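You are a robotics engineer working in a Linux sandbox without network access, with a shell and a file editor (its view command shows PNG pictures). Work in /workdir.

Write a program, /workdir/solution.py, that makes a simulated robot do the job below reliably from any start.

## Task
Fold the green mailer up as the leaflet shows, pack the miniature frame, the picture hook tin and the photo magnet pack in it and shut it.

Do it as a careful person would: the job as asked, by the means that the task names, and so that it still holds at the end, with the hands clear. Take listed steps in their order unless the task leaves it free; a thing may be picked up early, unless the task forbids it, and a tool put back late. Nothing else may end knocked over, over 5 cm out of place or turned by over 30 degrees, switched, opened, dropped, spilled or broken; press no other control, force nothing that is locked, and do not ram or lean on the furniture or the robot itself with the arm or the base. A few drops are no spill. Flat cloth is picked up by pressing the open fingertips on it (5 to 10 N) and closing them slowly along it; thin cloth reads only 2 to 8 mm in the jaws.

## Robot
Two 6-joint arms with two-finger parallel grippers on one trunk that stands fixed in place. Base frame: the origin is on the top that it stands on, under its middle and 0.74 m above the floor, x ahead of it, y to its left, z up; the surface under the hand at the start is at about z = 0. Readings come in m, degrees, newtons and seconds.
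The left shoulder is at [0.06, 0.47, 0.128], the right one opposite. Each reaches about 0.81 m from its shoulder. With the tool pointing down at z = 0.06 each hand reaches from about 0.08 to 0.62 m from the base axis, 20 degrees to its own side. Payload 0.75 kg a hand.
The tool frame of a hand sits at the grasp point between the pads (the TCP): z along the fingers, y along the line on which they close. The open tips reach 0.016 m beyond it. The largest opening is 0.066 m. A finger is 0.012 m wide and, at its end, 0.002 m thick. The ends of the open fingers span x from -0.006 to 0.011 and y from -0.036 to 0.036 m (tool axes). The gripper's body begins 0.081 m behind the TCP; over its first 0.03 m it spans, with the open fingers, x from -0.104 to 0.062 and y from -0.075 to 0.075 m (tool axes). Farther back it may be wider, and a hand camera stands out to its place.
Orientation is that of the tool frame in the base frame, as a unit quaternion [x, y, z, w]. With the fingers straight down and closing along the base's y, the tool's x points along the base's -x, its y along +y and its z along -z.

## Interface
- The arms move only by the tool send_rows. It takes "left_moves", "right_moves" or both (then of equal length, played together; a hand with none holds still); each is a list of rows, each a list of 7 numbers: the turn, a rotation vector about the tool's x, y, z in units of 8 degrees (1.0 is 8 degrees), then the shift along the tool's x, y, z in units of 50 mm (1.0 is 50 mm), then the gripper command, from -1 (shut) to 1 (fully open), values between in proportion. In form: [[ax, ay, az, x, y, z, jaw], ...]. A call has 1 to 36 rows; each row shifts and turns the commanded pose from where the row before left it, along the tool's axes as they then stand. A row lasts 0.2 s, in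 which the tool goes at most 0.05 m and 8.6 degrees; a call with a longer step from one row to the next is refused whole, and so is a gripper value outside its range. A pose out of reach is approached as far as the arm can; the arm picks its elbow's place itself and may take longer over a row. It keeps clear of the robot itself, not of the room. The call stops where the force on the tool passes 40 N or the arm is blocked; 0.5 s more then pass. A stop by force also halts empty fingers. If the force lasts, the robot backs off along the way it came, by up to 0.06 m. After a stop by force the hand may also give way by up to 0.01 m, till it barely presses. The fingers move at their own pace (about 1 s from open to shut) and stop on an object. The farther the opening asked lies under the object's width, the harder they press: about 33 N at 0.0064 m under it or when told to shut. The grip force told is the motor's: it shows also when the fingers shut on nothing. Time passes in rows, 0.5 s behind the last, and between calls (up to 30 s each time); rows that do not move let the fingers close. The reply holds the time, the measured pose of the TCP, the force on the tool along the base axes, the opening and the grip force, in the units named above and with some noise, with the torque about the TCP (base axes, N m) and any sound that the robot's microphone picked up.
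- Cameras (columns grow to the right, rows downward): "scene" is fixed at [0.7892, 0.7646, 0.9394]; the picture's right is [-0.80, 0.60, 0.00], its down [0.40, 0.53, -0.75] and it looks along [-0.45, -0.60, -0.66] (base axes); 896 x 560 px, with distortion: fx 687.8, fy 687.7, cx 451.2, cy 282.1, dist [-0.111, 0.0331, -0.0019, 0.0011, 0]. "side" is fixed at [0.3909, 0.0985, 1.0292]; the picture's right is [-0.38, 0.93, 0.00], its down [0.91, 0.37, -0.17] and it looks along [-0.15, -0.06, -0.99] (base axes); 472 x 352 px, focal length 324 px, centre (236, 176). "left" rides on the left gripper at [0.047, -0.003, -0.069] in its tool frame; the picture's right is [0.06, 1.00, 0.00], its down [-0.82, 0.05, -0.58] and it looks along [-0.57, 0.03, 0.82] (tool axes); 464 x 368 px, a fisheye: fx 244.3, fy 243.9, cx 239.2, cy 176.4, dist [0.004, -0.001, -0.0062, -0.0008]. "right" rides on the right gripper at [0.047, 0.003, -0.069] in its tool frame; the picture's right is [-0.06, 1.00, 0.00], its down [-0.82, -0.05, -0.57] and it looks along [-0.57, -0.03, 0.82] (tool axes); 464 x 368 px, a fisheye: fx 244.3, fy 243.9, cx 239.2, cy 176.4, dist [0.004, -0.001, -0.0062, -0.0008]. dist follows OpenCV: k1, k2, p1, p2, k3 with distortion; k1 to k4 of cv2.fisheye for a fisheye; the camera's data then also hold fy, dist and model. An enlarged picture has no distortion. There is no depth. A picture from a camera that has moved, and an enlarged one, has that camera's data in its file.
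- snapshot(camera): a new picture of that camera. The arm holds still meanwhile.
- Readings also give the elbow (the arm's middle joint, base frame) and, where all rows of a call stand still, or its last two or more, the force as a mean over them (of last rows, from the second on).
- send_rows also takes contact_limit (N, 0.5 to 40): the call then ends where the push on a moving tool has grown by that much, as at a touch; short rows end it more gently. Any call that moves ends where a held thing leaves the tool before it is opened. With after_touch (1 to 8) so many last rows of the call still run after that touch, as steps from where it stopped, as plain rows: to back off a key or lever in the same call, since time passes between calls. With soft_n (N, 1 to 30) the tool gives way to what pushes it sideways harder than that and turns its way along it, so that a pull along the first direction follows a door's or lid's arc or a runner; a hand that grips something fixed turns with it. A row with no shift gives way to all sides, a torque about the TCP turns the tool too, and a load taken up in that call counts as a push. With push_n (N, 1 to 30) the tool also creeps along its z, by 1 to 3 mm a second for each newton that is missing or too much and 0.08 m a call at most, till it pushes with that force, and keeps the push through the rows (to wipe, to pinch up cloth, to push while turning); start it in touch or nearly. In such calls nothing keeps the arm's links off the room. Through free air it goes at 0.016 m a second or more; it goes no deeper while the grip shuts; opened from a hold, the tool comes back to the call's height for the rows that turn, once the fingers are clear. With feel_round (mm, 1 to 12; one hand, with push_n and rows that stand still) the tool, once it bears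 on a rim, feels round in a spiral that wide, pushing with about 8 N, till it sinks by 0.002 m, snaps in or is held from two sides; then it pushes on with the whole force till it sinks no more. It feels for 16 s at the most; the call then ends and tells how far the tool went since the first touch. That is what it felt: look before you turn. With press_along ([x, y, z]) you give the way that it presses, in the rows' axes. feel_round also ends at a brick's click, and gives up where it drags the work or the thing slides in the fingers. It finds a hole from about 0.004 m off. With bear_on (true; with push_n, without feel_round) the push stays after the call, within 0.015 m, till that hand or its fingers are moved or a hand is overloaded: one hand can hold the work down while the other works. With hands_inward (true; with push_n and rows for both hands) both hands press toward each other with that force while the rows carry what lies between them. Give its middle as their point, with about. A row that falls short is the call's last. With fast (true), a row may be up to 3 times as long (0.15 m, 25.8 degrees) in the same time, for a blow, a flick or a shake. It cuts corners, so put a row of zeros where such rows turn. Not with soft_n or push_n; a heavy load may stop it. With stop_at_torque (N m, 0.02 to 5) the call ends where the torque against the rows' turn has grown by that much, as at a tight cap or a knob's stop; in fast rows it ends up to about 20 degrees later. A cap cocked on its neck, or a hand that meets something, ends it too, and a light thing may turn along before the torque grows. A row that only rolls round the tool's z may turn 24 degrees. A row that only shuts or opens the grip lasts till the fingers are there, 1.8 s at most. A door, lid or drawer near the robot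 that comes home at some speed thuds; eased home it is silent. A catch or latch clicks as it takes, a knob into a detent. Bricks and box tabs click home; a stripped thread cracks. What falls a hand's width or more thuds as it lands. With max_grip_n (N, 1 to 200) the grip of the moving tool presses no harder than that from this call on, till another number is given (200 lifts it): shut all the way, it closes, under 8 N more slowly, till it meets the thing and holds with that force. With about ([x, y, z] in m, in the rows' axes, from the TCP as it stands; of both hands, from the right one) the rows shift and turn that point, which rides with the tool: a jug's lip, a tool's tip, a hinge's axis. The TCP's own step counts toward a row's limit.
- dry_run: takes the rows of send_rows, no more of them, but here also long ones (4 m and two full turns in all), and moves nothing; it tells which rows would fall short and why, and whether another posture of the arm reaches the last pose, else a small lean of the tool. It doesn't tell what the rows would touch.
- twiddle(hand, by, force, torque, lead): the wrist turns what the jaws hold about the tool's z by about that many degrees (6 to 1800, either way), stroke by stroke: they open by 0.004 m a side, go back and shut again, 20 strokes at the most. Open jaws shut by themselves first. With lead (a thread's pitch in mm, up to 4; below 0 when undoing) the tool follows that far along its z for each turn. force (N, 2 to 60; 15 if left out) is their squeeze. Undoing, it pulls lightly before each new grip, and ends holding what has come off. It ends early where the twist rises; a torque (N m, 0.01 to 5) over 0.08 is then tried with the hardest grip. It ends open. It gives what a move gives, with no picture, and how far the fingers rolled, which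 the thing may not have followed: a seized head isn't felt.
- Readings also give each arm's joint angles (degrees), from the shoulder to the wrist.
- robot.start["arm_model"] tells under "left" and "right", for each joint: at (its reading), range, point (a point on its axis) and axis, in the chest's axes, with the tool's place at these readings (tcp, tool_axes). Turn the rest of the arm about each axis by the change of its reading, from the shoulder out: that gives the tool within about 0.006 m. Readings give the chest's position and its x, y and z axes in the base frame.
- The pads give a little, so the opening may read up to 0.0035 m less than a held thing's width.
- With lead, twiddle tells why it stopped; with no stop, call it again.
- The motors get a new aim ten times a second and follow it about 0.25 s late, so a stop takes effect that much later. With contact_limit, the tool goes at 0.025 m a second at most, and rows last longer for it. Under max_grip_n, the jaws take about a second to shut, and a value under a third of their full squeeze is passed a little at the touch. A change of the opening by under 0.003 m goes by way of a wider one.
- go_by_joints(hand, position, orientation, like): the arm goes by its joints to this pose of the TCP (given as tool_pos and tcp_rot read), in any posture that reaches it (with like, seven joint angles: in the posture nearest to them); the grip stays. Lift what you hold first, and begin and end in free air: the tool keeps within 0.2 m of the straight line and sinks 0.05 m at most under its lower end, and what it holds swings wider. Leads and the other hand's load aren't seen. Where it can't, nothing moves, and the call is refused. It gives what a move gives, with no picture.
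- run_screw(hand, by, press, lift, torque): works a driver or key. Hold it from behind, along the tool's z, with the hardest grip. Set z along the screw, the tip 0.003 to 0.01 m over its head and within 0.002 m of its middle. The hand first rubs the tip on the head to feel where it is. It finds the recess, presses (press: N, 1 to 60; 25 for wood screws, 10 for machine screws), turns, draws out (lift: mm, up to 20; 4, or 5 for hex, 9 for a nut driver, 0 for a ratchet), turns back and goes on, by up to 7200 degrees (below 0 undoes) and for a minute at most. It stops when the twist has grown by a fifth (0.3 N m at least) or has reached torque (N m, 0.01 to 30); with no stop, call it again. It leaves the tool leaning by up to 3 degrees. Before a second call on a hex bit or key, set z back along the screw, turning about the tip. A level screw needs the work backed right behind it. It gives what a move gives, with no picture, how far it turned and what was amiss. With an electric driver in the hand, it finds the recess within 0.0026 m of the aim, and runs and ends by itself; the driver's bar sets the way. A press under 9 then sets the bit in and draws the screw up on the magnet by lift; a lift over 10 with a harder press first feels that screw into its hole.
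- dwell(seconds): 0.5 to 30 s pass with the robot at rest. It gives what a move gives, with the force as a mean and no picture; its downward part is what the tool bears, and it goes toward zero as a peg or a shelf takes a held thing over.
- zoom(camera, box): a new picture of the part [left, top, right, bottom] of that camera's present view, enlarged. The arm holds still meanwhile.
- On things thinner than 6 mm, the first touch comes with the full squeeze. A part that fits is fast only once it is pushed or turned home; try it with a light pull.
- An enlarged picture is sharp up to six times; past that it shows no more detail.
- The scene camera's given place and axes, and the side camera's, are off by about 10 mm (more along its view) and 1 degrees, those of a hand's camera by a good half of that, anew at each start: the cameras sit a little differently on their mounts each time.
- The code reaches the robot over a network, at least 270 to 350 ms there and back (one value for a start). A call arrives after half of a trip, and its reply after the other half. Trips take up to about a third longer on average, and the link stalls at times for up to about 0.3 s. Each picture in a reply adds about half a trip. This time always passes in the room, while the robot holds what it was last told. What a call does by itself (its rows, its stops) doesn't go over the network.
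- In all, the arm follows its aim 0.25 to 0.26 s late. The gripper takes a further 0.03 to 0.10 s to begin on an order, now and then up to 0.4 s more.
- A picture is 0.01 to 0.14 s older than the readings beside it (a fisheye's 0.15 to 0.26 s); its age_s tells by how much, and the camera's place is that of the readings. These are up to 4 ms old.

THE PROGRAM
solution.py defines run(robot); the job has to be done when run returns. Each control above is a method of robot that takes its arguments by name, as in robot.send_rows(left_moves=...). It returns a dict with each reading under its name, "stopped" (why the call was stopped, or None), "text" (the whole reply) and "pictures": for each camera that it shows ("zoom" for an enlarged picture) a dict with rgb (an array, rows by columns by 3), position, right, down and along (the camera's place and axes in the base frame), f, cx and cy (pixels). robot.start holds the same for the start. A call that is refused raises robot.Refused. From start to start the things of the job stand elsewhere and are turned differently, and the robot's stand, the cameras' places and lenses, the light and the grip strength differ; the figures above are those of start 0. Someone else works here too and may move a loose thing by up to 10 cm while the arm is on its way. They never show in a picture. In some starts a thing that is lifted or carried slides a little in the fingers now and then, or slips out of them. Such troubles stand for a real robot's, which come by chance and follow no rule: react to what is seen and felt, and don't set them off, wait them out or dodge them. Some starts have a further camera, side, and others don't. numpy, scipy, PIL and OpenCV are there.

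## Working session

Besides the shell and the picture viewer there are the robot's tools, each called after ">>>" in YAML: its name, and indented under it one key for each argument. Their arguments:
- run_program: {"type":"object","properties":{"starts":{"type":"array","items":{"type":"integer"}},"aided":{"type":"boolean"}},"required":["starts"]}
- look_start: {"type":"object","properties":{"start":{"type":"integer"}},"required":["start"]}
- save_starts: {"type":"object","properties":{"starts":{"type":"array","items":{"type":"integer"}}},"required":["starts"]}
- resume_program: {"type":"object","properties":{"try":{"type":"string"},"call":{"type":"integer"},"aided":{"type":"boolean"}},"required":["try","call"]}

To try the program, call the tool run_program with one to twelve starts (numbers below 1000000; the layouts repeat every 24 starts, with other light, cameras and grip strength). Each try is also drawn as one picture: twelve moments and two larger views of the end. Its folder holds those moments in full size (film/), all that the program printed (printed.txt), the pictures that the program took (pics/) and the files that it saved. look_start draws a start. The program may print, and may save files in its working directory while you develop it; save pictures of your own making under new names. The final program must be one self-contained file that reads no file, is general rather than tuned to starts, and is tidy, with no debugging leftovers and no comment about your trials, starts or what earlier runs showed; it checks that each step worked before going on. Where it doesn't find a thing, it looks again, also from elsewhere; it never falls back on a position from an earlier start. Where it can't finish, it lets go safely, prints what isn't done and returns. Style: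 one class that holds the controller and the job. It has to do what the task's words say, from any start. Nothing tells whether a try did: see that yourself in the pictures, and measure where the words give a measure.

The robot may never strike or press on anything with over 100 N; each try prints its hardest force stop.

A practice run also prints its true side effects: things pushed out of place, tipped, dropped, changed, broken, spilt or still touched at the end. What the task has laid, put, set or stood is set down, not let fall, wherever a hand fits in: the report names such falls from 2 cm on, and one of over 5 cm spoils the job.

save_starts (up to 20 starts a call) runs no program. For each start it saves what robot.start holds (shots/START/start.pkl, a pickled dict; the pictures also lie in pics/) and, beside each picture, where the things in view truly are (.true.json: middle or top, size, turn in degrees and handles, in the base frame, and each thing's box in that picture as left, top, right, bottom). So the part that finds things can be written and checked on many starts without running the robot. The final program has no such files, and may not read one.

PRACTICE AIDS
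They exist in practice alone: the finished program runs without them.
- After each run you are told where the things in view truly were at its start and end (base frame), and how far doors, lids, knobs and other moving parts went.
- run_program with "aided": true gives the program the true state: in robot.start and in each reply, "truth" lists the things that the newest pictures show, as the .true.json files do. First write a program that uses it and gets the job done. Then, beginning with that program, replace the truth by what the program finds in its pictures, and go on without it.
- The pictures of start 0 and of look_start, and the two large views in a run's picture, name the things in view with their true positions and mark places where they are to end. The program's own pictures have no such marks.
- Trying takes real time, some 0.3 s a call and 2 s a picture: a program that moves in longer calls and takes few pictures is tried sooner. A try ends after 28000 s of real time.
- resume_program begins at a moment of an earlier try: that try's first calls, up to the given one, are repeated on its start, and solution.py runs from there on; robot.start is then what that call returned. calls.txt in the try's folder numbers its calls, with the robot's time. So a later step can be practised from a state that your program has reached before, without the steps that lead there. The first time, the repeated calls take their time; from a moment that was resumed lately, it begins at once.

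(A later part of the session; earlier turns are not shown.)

View /tmp/m.jpg

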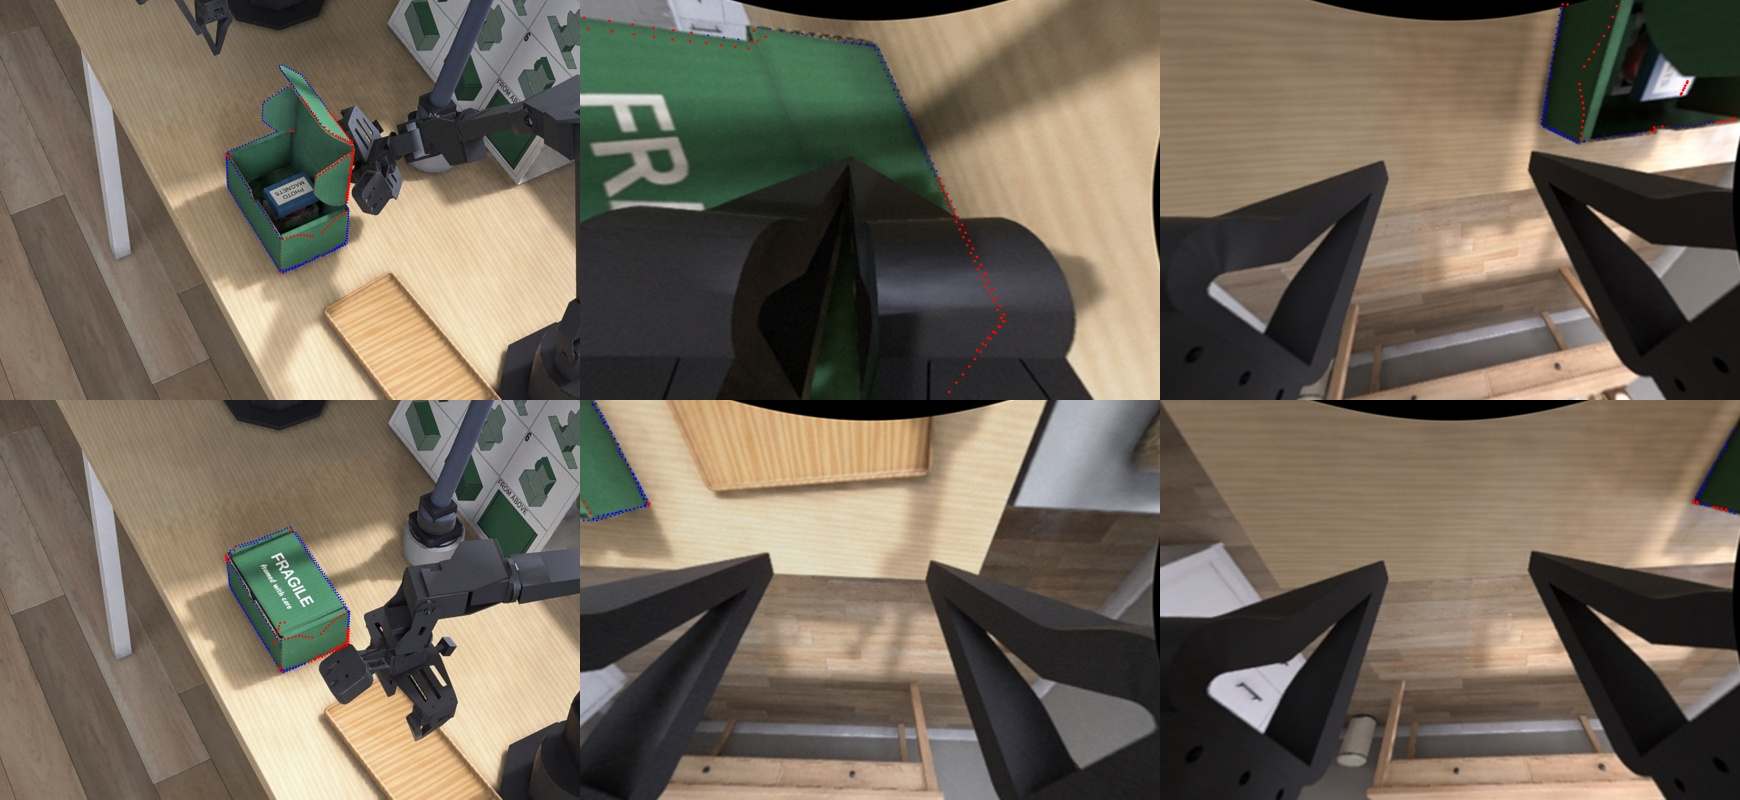

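```bash
cd /workdir && wc -l dev/src/*.py && cat dev/src/a_head.py && cat dev/src/e_run.py
```

```text
  307 dev/src/a_head.py
  355 dev/src/b_see.py
  195 dev/src/c_move.py
  632 dev/src/d_job.py
    6 dev/src/e_run.py
 1495 total
"""Folds the green mailer up, packs three things in it and shuts it.

Lengths are in mm, angles in degrees, forces in N. The mailer's own frame lies under the middle of its base, with
X toward the front wall, Y toward the left arm and Z up. A jointed model of the card is fitted to the pictures:
it gives the mailer's place and the angle of each crease, and the flat blank serves to calibrate arms and cameras.
"""
from collections import namedtuple

import cv2
import numpy as np
from scipy.spatial.transform import Rotation

Pose = namedtuple('Pose', 'tip axes jaw force', defaults=(0, np.zeros(3)))
Camera = namedtuple('Camera', 'place axes twists')
Fit = namedtuple('Fit', 'state spread hits misses stray')

HANDS = ('left', 'right')
SIDE = {'left': 1, 'right': -1}
HAND_AT = {1: 'left', -1: 'right'}
SUFFIX = {1: '+', -1: '-'}
UP = np.array([0., 0., 1.])

UPPER_ARM, FOREARM, HAND_LENGTH, TIP = 305.9, 300., 215., 15.
JOINT_LOW = np.array([-175, -104, 2, -175, -105, -175])
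JOINT_HIGH = np.array([175, 70, 178, 175, 126, 175])
JOINT_STIFFNESS = np.array([43, 265, 227, 10, 37, 10.4]) * 1000     # N mm per radian
OPEN = 66

# Length, width and colour of the things to pack, in their order.
THINGS = {'miniature frame': (72, 54, 'white'), 'picture hook tin': (52, 52, 'red'),
          'photo magnet pack': (74, 50, 'blue')}
THING_HEIGHT = 16
THING_TOP = 21

# Fingertip x, y, z and tool tilt, azimuth and roll from which the left hand looks at the blank to calibrate.
TOUR = ((310, 60, 190, 5, 0, 0), (260, 70, 110, 60, 150, -90), (260, 120, 80, 30, 180, 180), (230, -10, 70, 30, 120, 30),
        (320, 30, 70, 15, 30, 90), (330, 140, 90, 60, 30, -30), (300, 30, 80, 60, 30, -120), (350, 40, 90, 60, 60, -150),
        (250, 30, 70, 45, 150, -60))
# Places and azimuths from which the left hand looks for a thing that the scene camera does not show.
LOOKOUTS = ((260, 330, 230, -35), (140, 240, 230, -70), (330, 430, 230, -10))


def unit(vector):
    vector = np.asarray(vector, float)
    return vector / (np.linalg.norm(vector, axis=-1, keepdims=True) + 1e-9)


def sin(angle):
    return np.sin(np.radians(angle))


def cos(angle):
    return np.cos(np.radians(angle))


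def bearing(vector):
    return np.degrees(np.arctan2(vector[1], vector[0]))


def wrap(angle, period=360):
    return (angle + period / 2) % period - period / 2


def rx(angle):
    return np.array([[1, 0, 0], [0, cos(angle), -sin(angle)], [0, sin(angle), cos(angle)]])


def ry(angle):
    return np.array([[cos(angle), 0, sin(angle)], [0, 1, 0], [-sin(angle), 0, cos(angle)]])


def rz(angle):
    return np.array([[cos(angle), -sin(angle), 0], [sin(angle), cos(angle), 0], [0, 0, 1]])


def rotation(vector):
    return Rotation.from_rotvec(vector, degrees=True).as_matrix()


def turn_between(start, end):
    return Rotation.from_matrix(start.T @ end).as_rotvec(degrees=True)


def tool(tilt, toward, roll=0):
    """Tool axes with the wrist leaning toward an azimuth; at roll 0 the jaws close in the plane of the lean."""
    return rz(toward) @ ry(tilt) @ np.array([[0, 1, 0], [1, 0, 0], [0, 0, -1.]]) @ rz(roll)


def arc(outward, radius, angle):
    """The point of a flap at a radius from its hinge, when it is lifted by an angle."""
    return radius * (cos(angle) * np.asarray(outward, float) + sin(angle) * UP)


def sweep(make, table, step=10):
    """Poses made from the rows of a table, filled in so that its first column changes by a step at most."""
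    table = np.array(table, float)
    poses = [make(*table[0])]
    for start, end in zip(table, table[1:]):
        count = max(1, int(np.ceil(abs(end[0] - start[0]) / step)))
        poses += [make(*row) for row in np.linspace(start, end, count + 1)[1:]]
    return poses


def block(*ranges):
    return np.array(np.meshgrid(*ranges), float).reshape(3, -1).T


# The rail, the motor and the bracket of a hand, from its fingertips.
HAND_BODY = (block((-30, 30), (-78, 78), (-114, -65)), block((-35, 35), (-35, 35), (-215, -110)),
             block((-120, -30), (-27, 27), (-158, -110)))


def forward(hand, joints):
    """Fingertip point, tool axes, and a point and the axis of each joint."""
    side = SIDE[hand]
    shoulder = np.array([60, 470 * side, 128.])
    swung = rz(-side * joints[0])
    elbow = shoulder + UPPER_ARM * swung @ ry(joints[1] + 11.3)[:, 2]
    forearm = swung @ ry(joints[1] + joints[2])
    wrist = elbow + FOREARM * forearm[:, 2]
    rolled = forearm @ rz(-side * joints[3])
    axes = rolled @ ry(joints[4]) @ rz(-side * joints[5])
    points = np.array([shoulder, shoulder, elbow, wrist, wrist, wrist])
    lines = np.array([-side * UP, swung[:, 1], swung[:, 1], -side * forearm[:, 2], rolled[:, 1], -side * axes[:, 2]])
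    return wrist + HAND_LENGTH * axes[:, 2], axes, points, lines


def flip_wrist(joints):
    return wrap(joints * [1, 1, 1, 1, -1, 1] + [0, 0, 0, 180, 0, 180])


def inverse(hand, tip, axes, near=None):
    """Joint angles for a fingertip pose, on the wrist branch nearest to some given ones."""
    side = SIDE[hand]
    wrist = tip - HAND_LENGTH * axes[:, 2] - [60, 470 * side, 128]
    out, span = np.hypot(*wrist[:2]), np.linalg.norm(wrist)
    if span > UPPER_ARM + FOREARM:
        raise RuntimeError(f'the {hand} hand cannot reach that far')
    bend = np.degrees(np.arccos((UPPER_ARM ** 2 + span ** 2 - FOREARM ** 2) / (2 * UPPER_ARM * span)))
    upper = bearing([wrist[2], out]) - bend
    fore = bearing([wrist[2] - UPPER_ARM * cos(upper), out - UPPER_ARM * sin(upper)])
    rest = (rz(bearing(wrist)) @ ry(fore)).T @ axes
    joints = np.array([-side * bearing(wrist), upper - 11.3, fore - upper + 11.3, -side * bearing(rest[:, 2]),
                       np.degrees(np.arccos(np.clip(rest[2, 2], -1, 1))), -side * bearing([-rest[2, 0], rest[2, 1]])])
    if near is None:
        return joints
    return min((near + wrap(choice - near) for choice in (joints, flip_wrist(joints))),
               key=lambda choice: abs(choice - near).sum())


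def lag(joints, way):
    """How far the soft joints rest from their aim, by weight and by friction against the way they last moved."""
    load = 6.3 * sin(joints[1] + 11.3) + 3.8 * sin(joints[1] + joints[2])
    friction = np.array([0.12, 0.247 + 0.079 * load, 0.47, 0.29, 0.22, 0.22])
    return np.array([0.07, 0.153 * load - 0.265, 0.08, -0.88, 0.11, 0.34]) - way * friction


def draw_blank():
    """Each panel of the flat blank: its parent, a point of its crease, the way it extends, and its outline."""
    def both(half):
        return half + [(x, -y) for x, y in half[::-1]]

    panels = {
        'base': (None, (0, 0), (1, 0), both([(-56.5, 93.2), (56.5, 93.2)])),
        'front': ('base', (56.5, 0), (1, 0), both([(56.5, 91.6), (127.5, 91.6), (127.5, 11), (121, 9), (116.5, 1)])),
        'back': ('base', (-56.5, 0), (-1, 0), both([(-56.5, 91.6), (-127.3, 91.6)])),
        'lid': ('back', (-127.3, 0), (-1, 0), both([(-127.3, 83), (-236, 83)])),
        'tuck': ('lid', (-236, 0), (-1, 0),
                 both([(-236, 78), (-280, 78), (-287.5, 76.5), (-294, 72), (-298.5, 65.5), (-300, 58)]))}
    ear = [(59, 90), (59, 140), (63, 143.8), (109, 143.8), (123, 119), (125, 90)]
    wing = [(-229, 82), (-206.3, 145.5), (-175, 145.5), (-155.6, 129), (-143, 116), (-136, 105.5), (-130.5, 92),
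            (-129.5, 82)]
    inner = [(54, 171.2), (51, 242.5), (41, 242.5), (40, 245.5), (19, 245.5), (18, 242.5)]
    for side, sign in SUFFIX.items():
        for name, parent, crease, outline in (
                ('front ear', 'front', 90, ear),
                ('back ear', 'back', 90, [(-x, y) for x, y in ear]),
                ('wing', 'lid', 82, wing),
                ('outer', 'base', 93.2, [(-57.5, 93.2), (-57.5, 164.3), (57.5, 164.3), (57.5, 93.2)]),
                ('top', 'outer' + sign, 164.3, [(-56, 164.3), (-54, 171.2), (54, 171.2), (56, 164.3)]),
                ('inner', 'top' + sign, 171.2, inner + [(-x, y) for x, y in inner[::-1]])):
            panels[name + sign] = (parent, (0, side * crease), (0, side), [(x, side * y) for x, y in outline])
    return panels


BLANK = draw_blank()
PANELS = list(BLANK)
OUTLINES = [np.array(BLANK[name][3], float) for name in PANELS]
PARENTS = [PANELS.index(BLANK[name][0] or 'base') for name in PANELS]
CREASE_POINTS = np.array([(*BLANK[name][1], 1.5) for name in PANELS])
CREASE_AXES = np.cross([(*BLANK[name][2], 0) for name in PANELS], UP)
SLOTS = [np.array([(-12, -2.5), (12, -2.5), (12, 2.5), (-12, 2.5)]) + (x, y)
         for x in (-29.5, 29.5) for y in (-87.7, 87.7)]

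# The estimated state: the mailer's x, y and yaw, its creases, then the errors of each arm and camera.
CREASE = {name: 2 + index for index, name in enumerate(PANELS) if index}
CREASES = slice(3, 19)
ERRORS = {'left': slice(19, 31), 'right': slice(31, 43), 'scene': slice(43, 49)}
ERROR_SPREAD = np.array(([2.] * 6 + [6.] * 3 + [0.5] * 3) * 2 + [12.] * 3 + [1.] * 3)
STATE_SIZE = 49


def paint_blank():
    """The panels' numbers on a half-millimetre grid round the blank, with -1 where there is no card."""
    grid = np.zeros((1280, 1280), np.uint8)
    for number, outline in [*enumerate(OUTLINES, 1), *((0, slot) for slot in SLOTS)]:
        cv2.fillPoly(grid, [np.int32((outline + 319.75) * 32)], number, shift=4)
    return grid.astype(int) - 1


PANEL_GRID = paint_blank()


def panel_at(points):
    cells = np.clip((points[..., :2] + 320) * 2, 0, 1279).astype(int)
    return PANEL_GRID[cells[..., 1], cells[..., 0]]


def sample_edges():
    """Points along all edges of the panels, with their panels and the ways out of the card."""
    rows = []
    for panel, outline, turn in [*((i, o, 1) for i, o in enumerate(OUTLINES)), *((0, slot, -1) for slot in SLOTS)]:
        turn *= np.sign(cv2.contourArea(np.float32(outline), True))
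        for start, end in zip(outline, np.roll(outline, -1, 0)):
            length, along = np.linalg.norm(end - start), unit(end - start)
            count = int((length + 0.5) / 5)
            rows += [(panel, *(start + along * length * (i + 0.5) / count), 1.5, turn * along[1], -turn * along[0], 0)
                     for i in range(count)]
    rows = np.array(rows)
    return rows[:, 0].astype(int), rows[:, 1:4], rows[:, 4:]


def carried_by():
    """For each panel, which creases move it."""
    moved = np.eye(len(PANELS))
    for panel in range(1, len(PANELS)):
        moved[panel] += moved[PARENTS[panel]]
    return moved[:, 1:]


EDGE_PANELS, EDGE_POINTS, EDGE_OUTWARD = sample_edges()
EDGE_IS_CUT = panel_at(EDGE_POINTS + EDGE_OUTWARD) < 0
CARRIED_BY = carried_by()


def fold(state):
    """Axes and origins that take each panel from the flat blank to its place."""
    turns = rotation(CREASE_AXES * np.r_[0, state[CREASES]][:, None])
    axes, origins = [rz(state[2])], [np.array([*state[:2], 0])]
    for parent, point, turn in zip(PARENTS[1:], CREASE_POINTS[1:], turns[1:]):
        origins.append(origins[parent] + axes[parent] @ (point - turn @ point))
        axes.append(axes[parent] @ turn)
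    return np.array(axes), np.array(origins)


def folded(angles):
    """The same in the mailer's own frame, for given angles of creases, by the panels' names."""
    state = np.zeros(STATE_SIZE)
    state[[CREASE[name] for name in angles]] = list(angles.values())
    return dict(zip(PANELS, zip(*fold(state))))


def apply(axes, vectors):
    return np.einsum('nij,nj->ni', axes, vectors)


def turning(points, axes):
    """Twists (velocity of the origin, spin) for one degree about each of some lines."""
    return np.radians(np.c_[np.cross(points, axes), axes])


def shifting(axes):
    return np.c_[axes, np.zeros_like(axes)]


def card_distance(panels, eye, points):
    """How far the sight from an eye toward each point goes till it meets card."""
    axes, origins = panels
    start = np.einsum('pji,pj->pi', axes, eye - origins)[:, None]
    sight = unit(points - eye) @ axes
    distance = (1.5 - start[..., 2]) / (sight[..., 2] + 1e-9)
    met = panel_at(start + sight * distance[..., None]) == np.arange(len(PANELS))[:, None]
    return np.where(met & (distance > 0), distance, np.inf).min(0)


def ramp(value, low, high):
    return np.clip((value - low) / (high - low), 0, 1)


def colours(rgb):
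    """How much each pixel looks like each of the colours that matter; the robot is none of them."""
    red, green, blue = cv2.split(cv2.GaussianBlur(np.float32(rgb), (0, 0), 0.7))
    warmth, greenness = (red - blue) / (red + blue + 40), (green - red) / (green + red + 20)
    return {'card': ramp(greenness, 0.05, 0.13) * ramp(green - blue, -6, 2),
            'wood': np.maximum(ramp(warmth, 0.04, 0.09), ramp(red, 140, 170)) * ramp(-greenness, -0.04, -0.01),
            'red': ramp(-greenness, 0.2, 0.3),
            'blue': ramp(-warmth, 0.1, 0.2) * ramp(blue - green, 0, 10),
            'white': ramp(-abs(warmth), -0.14, -0.08) * ramp(red, 70, 100),
            'tint': green - red,
            'light': np.log(red + green + 20)}


def sample(image, pixels):
    """An image's values at an array of pixel positions, zero outside it."""
    return cv2.remap(image, np.float32(np.clip(pixels - 0.5, -9, 9999)), None, cv2.INTER_LINEAR)




def run(robot):
    job = MailerPacker(robot)
    for name, step in job.steps():
        step()
```

```bash
cd /workdir && cat dev/src/b_see.py
```

```text
class MailerPacker:
    """The controller of the two arms, the sight, and the job."""

    def __init__(self, robot):
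        self.robot = robot
        self.reading = robot.start
        self.state = np.zeros(STATE_SIZE)
        self.spread = np.zeros(STATE_SIZE)
        self.scene = robot.start['pictures']['scene']
        self.mounts = {}
        self.table_edge = None
        self.holder = None
        self.goal, self.sent, self.aimed, self.way = {}, {}, {}, {}
        for hand in HANDS:
            tip, axes = self.read(hand)
            picture = robot.start['pictures'][hand]
            place, sight = self.placed(picture)
            self.mounts[hand] = (axes.T @ (place - tip), axes.T @ sight)
            self.goal[hand] = Pose(tip, axes, OPEN)
            self.anchor(hand)

    # Pictures

    @staticmethod
    def placed(picture):
        return 1000 * np.array(picture['position']), np.array([picture[k] for k in ('right', 'down', 'along')]).T

    def view_of(self, name, picture):
        """A picture without distortion, sorted into colours, with what places its camera."""
        rgb, focal, centre = picture['rgb'], picture['f'], np.array([picture['cx'], picture['cy']])
        if picture.get('model'):
            lens = np.array([[focal, 0, centre[0] - 0.5], [0, picture['fy'], centre[1] - 0.5], [0, 0, 1]])
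            fisheye = picture['model'] == 'fisheye'
            size = (660, 480) if fisheye else rgb.shape[1::-1]
            centre = np.array(size) / 2
            plain = np.array([[focal, 0, centre[0] - 0.5], [0, focal, centre[1] - 0.5], [0, 0, 1]])
            make_maps = (cv2.fisheye if fisheye else cv2).initUndistortRectifyMap
            maps = make_maps(lens, np.array(picture['dist']), np.eye(3), plain, size, cv2.CV_32FC1)
            rgb = cv2.remap(rgb, *maps, cv2.INTER_CUBIC)
        view = {'name': name, 'focal': focal, 'centre': centre, 'size': np.array(rgb.shape[1::-1]), **colours(rgb)}
        view['rgb'] = rgb  #DEV
        if name in HANDS:
            view['joints'] = self.read_joints(name)
        self.mask_robot(view)
        return view

    def mask_robot(self, view):
        """The robot mirrors the table's colour here and there, so nothing counts as wood where it stands."""
        camera = self.camera(view, self.state)
        parts = [block((-50, 50), (-50, 50), (0, 80))]
        for hand in HANDS:
            tip, axes, points, _ = forward(hand, self.joints(hand))
            gap = self.opening(hand) / 2
            finger = np.vstack([block((-9, 9), (gap - 4, gap + 6), (3, 3)),
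                                block((-30, 30), (gap, gap + 30), (-65, -65))])
            parts += [part @ axes.T + tip for part in (finger, finger * [1, -1, 1], *HAND_BODY)]
            parts.append(np.vstack([point + block(*[(-28, 28)] * 3) for point in points[2:4]]))
        for part in parts:
            pixels, depths = self.project(view, camera, part)
            if depths.min() > 5:
                for colour in ('wood', 'white'):
                    cv2.fillConvexPoly(view[colour], cv2.convexHull(np.int32(pixels)), 0)

    def hand_view(self, hand):
        return self.view_of(hand, self.call('snapshot', camera=hand)['pictures'][hand])

    def scene_view(self, middle, radius):
        """The scene camera's enlarged view of a ball."""
        place, axes = self.placed(self.scene)
        offset = (middle - place) @ axes
        pixel = self.scene['f'] * offset[:2] / offset[2] + [self.scene['cx'], self.scene['cy']]
        half = self.scene['f'] * radius / offset[2] * np.array([1.3, 0.85])
        size = np.array(self.scene['rgb'].shape[1::-1])
        box = [*np.clip(pixel - half, 0, size - 40), *np.clip(pixel + half, 40, size)]
        reply = self.call('zoom', camera='scene', box=[int(edge) for edge in box])
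        return self.view_of('scene', reply['pictures']['zoom'])

    def camera(self, view, state, slack=np.zeros(6)):
        """Where a view's camera truly is, and its twists for each of its errors and for the view's own slack."""
        errors = state[ERRORS[view['name']]]
        if view['name'] in HANDS:
            tip, carrier, points, lines = forward(view['name'], view['joints'] + errors[:6])
            twists = [turning(points, lines)]
            place, axes = self.mounts[view['name']]
        else:
            tip, carrier, twists = np.zeros(3), np.eye(3), []
            place, axes = self.placed(self.scene)
        place = tip + carrier @ (place + errors[-6:-3]) + slack[:3]
        axes = rotation(slack[3:]) @ carrier @ rotation(errors[-3:]) @ axes
        for ways in (carrier.T, np.eye(3)):
            twists += [shifting(ways), turning(place, ways)]
        return Camera(place, axes, np.vstack(twists))

    @staticmethod
    def project(view, camera, points):
        """Pixels and depths of points."""
        offsets = (points - camera.place) @ camera.axes
        depths = np.maximum(offsets[..., 2], 1)
        return view['focal'] * offsets[..., :2] / depths[..., None] + view['centre'], depths

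    def overhead(self, view, camera, image, middle, half, cell, height=0):
        """An image of a view laid onto a level square: rows run along y, columns along x."""
        steps = np.arange(-half, half + cell / 2, cell)
        x, y = np.meshgrid(middle[0] + steps, middle[1] + steps)
        return sample(image, self.project(view, camera, np.dstack([x, y, np.full_like(x, height)]))[0])

    # The model of the card

    def visible_edges(self, view, camera, state):
        """The edge points where the view should show green card end: their panels, and places in the blank."""
        panels = fold(state)
        axes, origins = panels[0][EDGE_PANELS], panels[1][EDGE_PANELS]
        sight = unit(np.einsum('nji,nj->ni', axes, camera.place - origins) - EDGE_POINTS)
        flat = EDGE_POINTS + 1.5 * np.sign(sight[:, 2:]) * UP
        points, outward = apply(axes, flat) + origins, apply(axes, EDGE_OUTWARD)
        pixels, depths = self.project(view, camera, points)
        keep = np.flatnonzero((abs(pixels - view['size'] / 2) < view['size'] / 2 - 4).all(1) & (depths > 30)
                              & (abs(sight[:, 2]) > 0.15))
        points, outward, pixels, scale = points[keep], outward[keep], pixels[keep], view['focal'] / depths[keep]
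        along = self.project(view, camera, points + np.cross(axes[keep, :, 2], outward))[0] - pixels
        normals = unit(along[:, ::-1] * [1, -1])
        across = ((self.project(view, camera, points + outward)[0] - pixels) * normals).sum(1)[:, None]
        inside, outside = points - 2 * outward, points + outward * np.maximum(3, 3 / (abs(across) + 0.01))
        hidden = card_distance(panels, camera.place, inside) < np.linalg.norm(inside - camera.place, axis=1) - 4
        clear = np.isinf(card_distance(panels, camera.place, outside))
        cut_shows = EDGE_IS_CUT[keep] & (3 * scale * (sight * EDGE_OUTWARD)[keep].sum(1) > 1.5)
        spaced = keep % np.ceil(0.6 / (np.linalg.norm(along, axis=1) + 0.01)) == 0
        edges = {'panels': EDGE_PANELS[keep], 'flat': flat[keep], 'pixels': pixels, 'scale': scale, 'clear': clear,
                 'normals': normals * np.sign(across)}
        return {key: value[spaced & ~hidden & (clear | cut_shows)] for key, value in edges.items()}

    def match_edges(self, view, camera, state, reach):
        """Pair each visible edge point with the nearest place across it where green gives way to wood or cut card."""
        edges = self.visible_edges(view, camera, state)
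        if not len(edges['flat']):
            return None
        limit = np.clip(reach * edges['scale'], 3, 45)[:, None]
        steps = np.arange(-int(limit.max()) - 4, int(limit.max()) + 5)
        lines = edges['pixels'][:, None] + steps[:, None] * edges['normals'][:, None]
        card, wood, tint = (sample(view[name], lines) for name in ('card', 'wood', 'tint'))
        ends = card[:, :-6] * card[:, 1:-5] * np.max([wood[:, 4:-2], wood[:, 5:-1], wood[:, 6:]], axis=0) > 0.4
        nearness = ends * (limit + 1 - abs(steps[3:-3]))
        halfway = steps[1:] - 0.5
        drop = np.maximum(-np.diff(tint), 0) ** 2 * (abs(halfway - steps[3:-3][nearness.argmax(1), None]) < 3.5)
        offsets = (drop * halfway).sum(1) / (drop.sum(1) + 1e-6)
        found = nearness.max(1) > 0
        middle, gap = len(steps) // 2, 4
        wrong = (wood[:, middle - gap] > 0.5) | (edges['clear'] & (card[:, middle:middle + gap + 1].min(1) > 0.5))
        edges['pixels'] = edges['pixels'] + offsets[:, None] * edges['normals']
        close = found & (abs(offsets) < 1 + edges['scale'])
        return {key: value[found] for key, value in edges.items()} | {'hits': close.sum(), 'misses': wrong.sum()}

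    def linearise(self, view, camera, state, match, reach):
        """Weighted misfits of a view's matched edges, and how they change with the mailer and with the camera."""
        axes, origins = fold(state)
        points = apply(axes[match['panels']], match['flat']) + origins[match['panels']]
        pixels, depths = self.project(view, camera, points)
        normals = match['normals']
        misfits = ((pixels - match['pixels']) * normals).sum(1)
        slopes = np.c_[view['focal'] * normals, -((pixels - view['centre']) * normals).sum(1)] / depths[:, None]
        slopes = slopes @ camera.axes.T
        wrenches = np.c_[slopes, np.cross(points, slopes)]
        whole = np.vstack([shifting(np.eye(3)[:2]), turning(origins[:1], UP[None])])
        creases = turning(apply(axes, CREASE_POINTS) + origins, apply(axes, CREASE_AXES))[1:]
        change = np.c_[wrenches @ whole.T, wrenches @ creases.T * CARRIED_BY[match['panels']],
                       -wrenches @ camera.twists.T]
        noise = np.hypot(0.5, 0.4 * match['scale'])
        weights = 0.5 / noise / np.hypot(1, misfits / np.maximum(1.2 * noise, 0.3 * reach * match['scale']))
        return misfits * weights, change * weights[:, None]

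    def fit(self, views, start, prior, spread, reaches=(16, 10, 6, 3, 2), fixed=0):
        """Fit the state, followed by six numbers of slack for each view, to the views' edges.

        The first `fixed` views keep the matches that they have.
        """
        state = start.copy()
        slack_spreads = [[0.8] * 3 + [0.25] * 3 if view['name'] in HANDS else [0.2] * 3 + [0.01] * 3 for view in views]
        stiffness = (np.concatenate([spread, *slack_spreads]) + 1e-4) ** -2
        prior = np.r_[prior[:STATE_SIZE], np.zeros(6 * len(views))]
        for reach in reaches:
            for rematch in (True, False):
                normal, pull = np.diag(stiffness), stiffness * (prior - state)
                for index, view in enumerate(views):
                    slack = STATE_SIZE + 6 * index + np.arange(6)
                    camera = self.camera(view, state, state[slack])
                    if rematch and index >= fixed:
                        view['match'] = self.match_edges(view, camera, state, reach)
                    if view['match']:
                        misfits, change = self.linearise(view, camera, state, view['match'], reach)
                        columns = np.r_[:CREASES.stop, ERRORS[view['name']], slack]
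                        normal[np.ix_(columns, columns)] += change.T @ change
                        pull[columns] -= change.T @ misfits
                state += np.linalg.solve(normal, pull)
        matches = [view['match'] for view in views[fixed:] if view['match']]
        return Fit(state, np.sqrt(np.diag(np.linalg.inv(normal))), sum(match['hits'] for match in matches),
                   sum(match['misses'] for match in matches), sum(self.stray(view, state) for view in views[fixed:]))

    def stray(self, view, state):
        """How many spots of a view are green where the model has no card, or wood where it has."""
        camera = self.camera(view, state)
        card, wood = (view[colour][5::10, 5::10].ravel() > 0.7 for colour in ('card', 'wood'))
        pixels = np.dstack(np.meshgrid(*(np.arange(5, size, 10) + 0.5 for size in view['size']))).reshape(-1, 2)
        sights = np.c_[(pixels - view['centre']) / view['focal'], np.ones(len(pixels))] @ camera.axes.T
        covered = np.isfinite(card_distance(fold(state), camera.place, camera.place + sights))
        return (card & ~covered).sum() + (wood & covered).sum()

    def search(self, view, state, distance, turns):
        """The x, y and yaw, within a distance and some turns of the state's, where the card best covers the green."""
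        camera, cell, half = self.camera(view, state), 4, 340
        evidence = self.overhead(view, camera, view['card'] - view['wood'], state, half + distance, cell)
        steps = np.arange(-distance, distance + 1, cell)
        far = np.hypot(*np.meshgrid(steps, steps))
        best = (-np.inf, None)
        for turn in turns:
            trial = state.copy()
            trial[2] += turn
            shadow = np.zeros((2 * half // cell + 1,) * 2, np.float32)
            for outline, axes, origin in zip(OUTLINES, *fold(trial)):
                sights = np.c_[outline, np.full(len(outline), 1.5)] @ axes.T + origin - camera.place
                points = camera.place[:2] + sights[:, :2] * camera.place[2] / -sights[:, 2:] - state[:2]
                cv2.fillPoly(shadow, [np.int32((points + half) / cell * 16)], 1, shift=4)
            scores = cv2.matchTemplate(evidence, shadow, cv2.TM_CCORR) - 0.3 * far - 0.3 * abs(turn)
            _, score, _, (column, row) = cv2.minMaxLoc(scores)
            if score > best[0]:
                best = (score, trial[:3] + [steps[column], steps[row], 0])
        return best[1]

    @staticmethod
    def merit(fit):
        return fit.hits - fit.misses - fit.stray

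    @staticmethod
    def sound(fit):
        return fit.hits >= 30 and fit.misses < 0.25 * fit.hits

    def track(self, views, guesses):
        """The best fit of the mailer to some views, tried from each of the guessed angles of its creases."""
        spread = np.zeros(STATE_SIZE)
        spread[:3] = 15, 15, 5
        spread[CREASES] = 3 * (abs(self.state[CREASES]) > 0.01)
        start = np.r_[self.state, np.zeros(6 * len(views))]

        def improve(best, changes, margin=2):
            state = (start if best is None else best.state).copy()
            state[list(changes)] = list(changes.values())
            free = spread.copy()
            free[[index for index in changes if index >= CREASES.start]] = 12
            fit = self.fit(views, state, state, free)
            return fit if best is None or self.merit(fit) > self.merit(best) + margin else best

        def column(rank):
            return {CREASE[name]: angles[min(rank, len(angles) - 1)] for name, angles in guesses.items()}

        spread[list(column(0))] = 12
        best = improve(None, column(0))
        if views[0]['name'] == 'scene' and best.misses > 0.1 * best.hits:
            best = improve(best, dict(enumerate(self.search(views[0], best.state, 140, np.arange(-30, 31, 5)))))
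        for rank in range(1, max(map(len, guesses.values()), default=0)):
            best = improve(best, column(rank))
        for name, angles in guesses.items():
            for angle in angles if len(guesses) > 1 else ():
                if abs(angle - best.state[CREASE[name]]) > 10:
                    best = improve(best, {CREASE[name]: angle})
        for index in CREASE.values():
            for change in (-15, 15, -40, 40):
                if best.misses > 0.2 * best.hits:
                    best = improve(best, {index: best.state[index] + change}, 12)
        return best

    def look(self, guesses=None):
        """Find the mailer's place and creases anew; `guesses` lists likely angles of the creases that have moved."""
        spread_out = self.angle('back') < 45
        views = [self.scene_view(self.to_base((-70, 0, 0) if spread_out else (0, 0, 60)), 330)]
        for hand in HANDS:
            view = {'name': hand, 'joints': self.read_joints(hand), 'focal': 240, 'centre': np.array([320, 220]),
                    'size': np.array([640, 440])}
            in_sight = self.visible_edges(view, self.camera(view, self.state), self.state)['flat']
            if len(in_sight) > 25 and not (self.holder and self.holder[0] == hand):
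                views.append(self.hand_view(hand))
        best = self.track(views, guesses or {})
        if best.hits < 30 or best.misses > 0.5 * best.hits:
            raise RuntimeError('the mailer was lost from sight')
        self.state[:CREASES.stop], self.spread = best.state[:CREASES.stop], best.spread[:STATE_SIZE]

    def angle(self, crease):
        return self.state[CREASE[crease]]

    def expect(self, angles):
        self.state[[CREASE[name] for name in angles]] = list(angles.values())

    # Calibration, the table and the things

    def calibrate(self, views, state, fixed, reaches=(30, 20, 12, 7, 4, 2)):
        """Fit the flat blank's place and the errors of the arms and cameras to all views of it."""
        spread = np.r_[50, 50, 10, np.zeros(len(CREASE)), ERROR_SPREAD]
        prior = np.r_[state[:3], np.zeros(STATE_SIZE - 3)]
        return self.fit(views, state, prior, spread, reaches, fixed)

    def add_view(self, views, state, view):
        """Take one more view of the flat blank into the calibration, if it fits; returns the new state."""
        start = np.r_[state, np.zeros(6)]
        best = self.calibrate(views + [view], start, len(views))
        if best.misses > 0.05 * best.hits or not self.sound(best):
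            match = view['match']
            seen = self.search(view, start, 120, np.arange(-12, 13, 3))
            place, turn = self.camera(view, start).place, start[2] - seen[2]
            start[-6:] = *(rz(turn) @ (place - [*seen[:2], 0]) + [*start[:2], 0] - place), 0, 0, turn
            other = self.calibrate(views + [view], start, len(views))
            best, view['match'] = (other, view['match']) if self.merit(other) > self.merit(best) else (best, match)
        if not self.sound(best):
            return state
        views.append(view)
        return best.state

    def find_table_edge(self, views):
        """The x of the table's front edge: the step from light to dark that lies in the same place in all views."""
        steps, total = np.arange(-400, 401, 2), 0
        for view in views:
            camera = self.camera(view, self.state)
            light, wood = (self.overhead(view, camera, view[name], (400, 0), 400, 2) for name in ('light', 'wood'))
            usable = (wood[:, :-4] > 0.9) & (light[:, 4:] > 3.5)
            drop = np.clip(light[:, :-4] - light[:, 4:], -0.25, 0.25) * usable
            total = total + drop.sum(0)
        places = 400 + steps[2:-2]
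        return float(places[np.argmax(total * (abs(places - 400) < 130))])

    def find_thing(self, view, name, middle, distance, cell, top=THING_TOP):
        """The place and yaw of a thing near a point, by its colour and size, or None."""
        length, width, colour = THINGS[name]
        camera, half = self.camera(view, self.state), 60
        foreign = sum(view[other] for other in ('red', 'blue', 'card') if other != colour)
        own, foreign = (self.overhead(view, camera, image, middle, half + distance, cell, top)
                        for image in (view[colour], foreign))
        corners = np.array([(1, 1), (1, -1), (-1, -1), (-1, 1)])
        if length == width:
            corners = np.c_[cos(np.arange(0, 360, 15)), sin(np.arange(0, 360, 15))]
        foot = (camera.place[:2] - middle[:2]) * THING_HEIGHT / camera.place[2]

        def shape(yaw, grown, with_sides=True):
            face = corners * [length / 2 + grown, width / 2 + grown] @ rz(yaw)[:2, :2].T
            points = np.vstack([face, face + foot * with_sides])
            mask = np.zeros((int(2 * half / cell) + 1,) * 2, np.float32)
            return cv2.fillConvexPoly(mask, cv2.convexHull(np.int32((points + half) / cell * 16)), 1, shift=4)

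        best = (0.4, None)
        for yaw in np.arange(0, 180, 2 * cell) if length > width else [0]:
            body = shape(yaw, -cell / 2)
            rim, around = body - shape(yaw, -6, False), shape(yaw, 8) - body
            scores = (cv2.matchTemplate(own, rim / rim.sum() - around / around.sum(), cv2.TM_CCORR)
                      - cv2.matchTemplate(foreign, body / body.sum(), cv2.TM_CCORR))
            _, score, _, spot = cv2.minMaxLoc(scores)
            if score > best[0]:
                best = (score, np.r_[middle[:2] + np.array(spot) * cell - distance, yaw])
        return best[1]
```

```bash
cd /workdir && cat dev/src/c_move.py
```

```text
    # The mailer's frame

    def to_base(self, point, box=None):
        box = self.state if box is None else box
        return rz(box[2]) @ point + [box[0], box[1], 0]

    def to_mailer(self, point):
        return rz(-self.state[2]) @ (point - [self.state[0], self.state[1], 0])

    def pose(self, point, axes, jaw=0, finger=0, force=(0, 0, 0), box=None):
        """A pose given in the mailer's frame; with `finger` 1 or -1, that fingertip is the one at the point."""
        turn = rz((self.state if box is None else box)[2])
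        axes = turn @ axes
        return Pose(self.to_base(point, box) - axes[:, 1] * finger * jaw / 2, axes, jaw, turn @ force)

    def shifted(self, hand, shift, jaw=None):
        """The hand's present goal, shifted in the mailer's frame and without force."""
        goal = self.goal[hand]
        return Pose(goal.tip + rz(self.state[2]) @ shift, goal.axes, goal.jaw if jaw is None else jaw)

    # The arms

    def call(self, control, **arguments):
        try:
            reply = getattr(self.robot, control)(**arguments)
        except self.robot.Refused as refusal:
            raise RuntimeError(f'a move was refused ({refusal})') from refusal
        if 'time' in reply:
            self.reading = reply
        return reply

    def read(self, hand):
        axes = Rotation.from_quat(self.reading[hand + '_tcp_rot']).as_matrix()
        return 1000 * np.array(self.reading[hand + '_tool_pos']) + TIP * axes[:, 2], axes

    def read_joints(self, hand):
        return inverse(hand, *self.read(hand), near=np.delete(self.reading[hand + '_joint angles'], 2))

    def offsets(self, hand):
        return self.state[ERRORS[hand]][:6]

    def joints(self, hand):
        return self.read_joints(hand) + self.offsets(hand)

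    def here(self, hand):
        """Where the hand truly is."""
        return Pose(*forward(hand, self.joints(hand))[:2], self.goal[hand].jaw)

    def opening(self, hand):
        return 1000 * self.reading[hand + '_gripper_width']

    def settle(self, hand):
        """Work out, from where a free hand has come to rest, the command that holds it there."""
        self.sent[hand] = forward(hand, self.read_joints(hand) - lag(self.joints(hand), self.way[hand]))[:2]

    def anchor(self, hand):
        """Take the hand's present place as its goal, as after a stop."""
        self.goal[hand], self.aimed[hand], self.way[hand] = self.here(hand), self.joints(hand), np.zeros(6)
        self.settle(hand)

    def command_for(self, hand, pose, steady):
        """The command that brings the soft arm to a pose and makes it exert the pose's force."""
        joints = inverse(hand, pose.tip, pose.axes, self.aimed[hand])
        if (joints < JOINT_LOW).any() or (joints > JOINT_HIGH).any():
            raise RuntimeError(f'the {hand} arm would pass a joint limit')
        if not steady:
            self.way[hand] = np.clip(self.way[hand] + (joints - self.aimed[hand]) / 0.08, -1, 1)
        self.aimed[hand] = joints
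        _, _, points, lines = forward(hand, joints)
        wind_up = np.degrees((lines * np.cross(pose.tip - points, pose.force)).sum(1) / JOINT_STIFFNESS)
        return forward(hand, joints - self.offsets(hand) - lag(joints, self.way[hand]) + wind_up)[:2]

    def rows_to(self, commands, jaws):
        """The same number of rows for each hand, from the last commands to new ones."""
        steps = {}
        for hand, (tip, axes) in commands.items():
            old_tip, old_axes = self.sent[hand]
            steps[hand] = (tip - old_tip - TIP * (axes - old_axes)[:, 2], turn_between(old_axes, axes))
        count = 1 + int(max(max(np.linalg.norm(shift) / 49.5, np.linalg.norm(turn) / 8.48)
                            for shift, turn in steps.values()))
        rows = {}
        for hand, (shift, turn) in steps.items():
            stages = [self.sent[hand][1] @ rotation(turn * i / count) for i in range(count)]
            rows[hand] = [np.r_[turn / 8 / count, axes.T @ shift / 50 / count, 2 * jaws[hand] / OPEN - 1].tolist()
                          for axes in stages]
            self.sent[hand] = commands[hand]
        return rows

    def move(self, paths, speed=180, spin=36, hold=0, steady=False):
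        """Take hands through lists of poses, in step. A holding hand leans against the other hand's force.

        `steady` leaves the allowance for joint friction as it is, which keeps a fingertip on the table.
        """
        paths = {hand: path if isinstance(path, list) else [path] for hand, path in paths.items()}
        if self.holder and self.holder[0] in paths:
            self.holder = None
        holding = self.holder and self.holder[0]
        if holding:
            held = self.holder[1]
            paths[holding] = [held._replace(force=held.force - 0.6 * pose.force * [1, 1, 0])
                              for pose in paths[HAND_AT[-SIDE[holding]]]]
        rows = {hand: [] for hand in paths}
        for index in range(max(map(len, paths.values()))):
            legs = {hand: (self.goal[hand], path[min(index, len(path) - 1)]) for hand, path in paths.items()}
            turns = {hand: turn_between(start.axes, end.axes) for hand, (start, end) in legs.items()}
            seconds = max(max(np.linalg.norm(end.tip - start.tip) / speed, np.linalg.norm(turns[hand]) / spin)
                          for hand, (start, end) in legs.items())
            for part in np.linspace(0, 1, max(1, int(np.ceil(seconds / 0.2 - 1e-6))) + 1)[1:]:
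                commands = {}
                for hand, (start, end) in legs.items():
                    between = Pose(start.tip + part * (end.tip - start.tip), start.axes @ rotation(part * turns[hand]),
                                   end.jaw, start.force + part * (end.force - start.force))
                    commands[hand] = self.command_for(hand, between, steady or hand == holding)
                for hand, more in self.rows_to(commands, {hand: end.jaw for hand, (_, end) in legs.items()}).items():
                    rows[hand] += more
            self.goal.update({hand: end for hand, (_, end) in legs.items()})
        return self.play({hand: some + [[0.] * 6 + some[-1][6:]] * hold for hand, some in rows.items()})

    def play(self, rows):
        """Send rows. Returns why they stopped, if they did, and all that the robot told."""
        told = ''
        for first in range(0, max(map(len, rows.values())), 36):
            reply = self.call('send_rows', **{hand + '_moves': some[first:first + 36] for hand, some in rows.items()})
            told += reply['text']
            if reply['stopped'] or 'out of reach' in reply['text']:
                for hand in HANDS:
                    self.anchor(hand)
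                return reply['stopped'] or 'out of reach', told
        return '', told

    def insist(self, hand, path, **options):
        """A move that goes on where card slipping out of the jaws has stopped it."""
        heard = ''
        for _ in range(3):
            stopped, told = self.move({hand: path}, **options)
            heard += told
            if 'held thing' not in stopped:
                break
            path = path[-1:]
        return heard

    def fly(self, paths, **options):
        """A move that ends in free air."""
        if not self.move(paths, **options)[0]:
            for hand in paths:
                self.settle(hand)

    def go(self, goals):
        """A long move in free air: the fingertips go straight while the wrists turn as their joints would."""
        paths = {}
        for hand, goal in goals.items():
            start, end = self.aimed[hand], inverse(hand, goal.tip, goal.axes)
            if start[4] < 0:
                end = flip_wrist(end)
            parts = np.linspace(0, 1, int(abs(end - start).max() / 25) + 2)[1:]
            tip = self.goal[hand].tip
            paths[hand] = [Pose(tip + part * (goal.tip - tip), forward(hand, start + part * (end - start))[1], goal.jaw)
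                           for part in parts]
        self.fly(paths, speed=220, spin=42)

    def swing_wrist(self, hand, pose, flipped):
        """Go by the joints to a pose, with the wrist bent the usual or the other way."""
        joints = inverse(hand, pose.tip, pose.axes)
        if flipped:
            joints = flip_wrist(joints)
        tip, axes = forward(hand, joints - self.offsets(hand))[:2]
        self.call('go_by_joints', hand=hand, position=((tip - TIP * axes[:, 2]) / 1000).tolist(),
                  orientation=Rotation.from_matrix(axes).as_quat().tolist(), like=np.insert(joints, 2, 0).tolist())
        self.anchor(hand)

    def land(self, poses, force):
        """Lower fingertips till they press on what lies under them."""
        self.move({hand: pose._replace(force=-force * UP) for hand, pose in poses.items()}, speed=40, hold=1)
        for hand in poses:
            goal = self.goal[hand]
            self.goal[hand] = goal._replace(tip=np.r_[goal.tip[:2], self.here(hand).tip[2]])

    def hold_on(self, hand, force):
        """From now on the hand holds the mailer down where it is."""
        self.holder = (hand, self.goal[hand]._replace(force=-force * UP))

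    def press_down(self, hand, spot, axes, force=10, over=50):
        """Hold the mailer down with a fingertip."""
        self.fly({hand: self.pose((*spot, over), axes)})
        self.move({hand: self.pose((*spot, 14), axes)})
        self.land({hand: self.pose((*spot, 5), axes)}, 7)
        self.hold_on(hand, force)

    def rise(self, hand, height):
        first = self.shifted(hand, 25 * UP)
        self.fly({hand: [first, first._replace(tip=np.r_[first.tip[:2], height])]})

    def park(self, *hands):
        self.go({hand: Pose(np.array([310, 400 * SIDE[hand], 220]), tool(0, 90), OPEN) for hand in hands})
```

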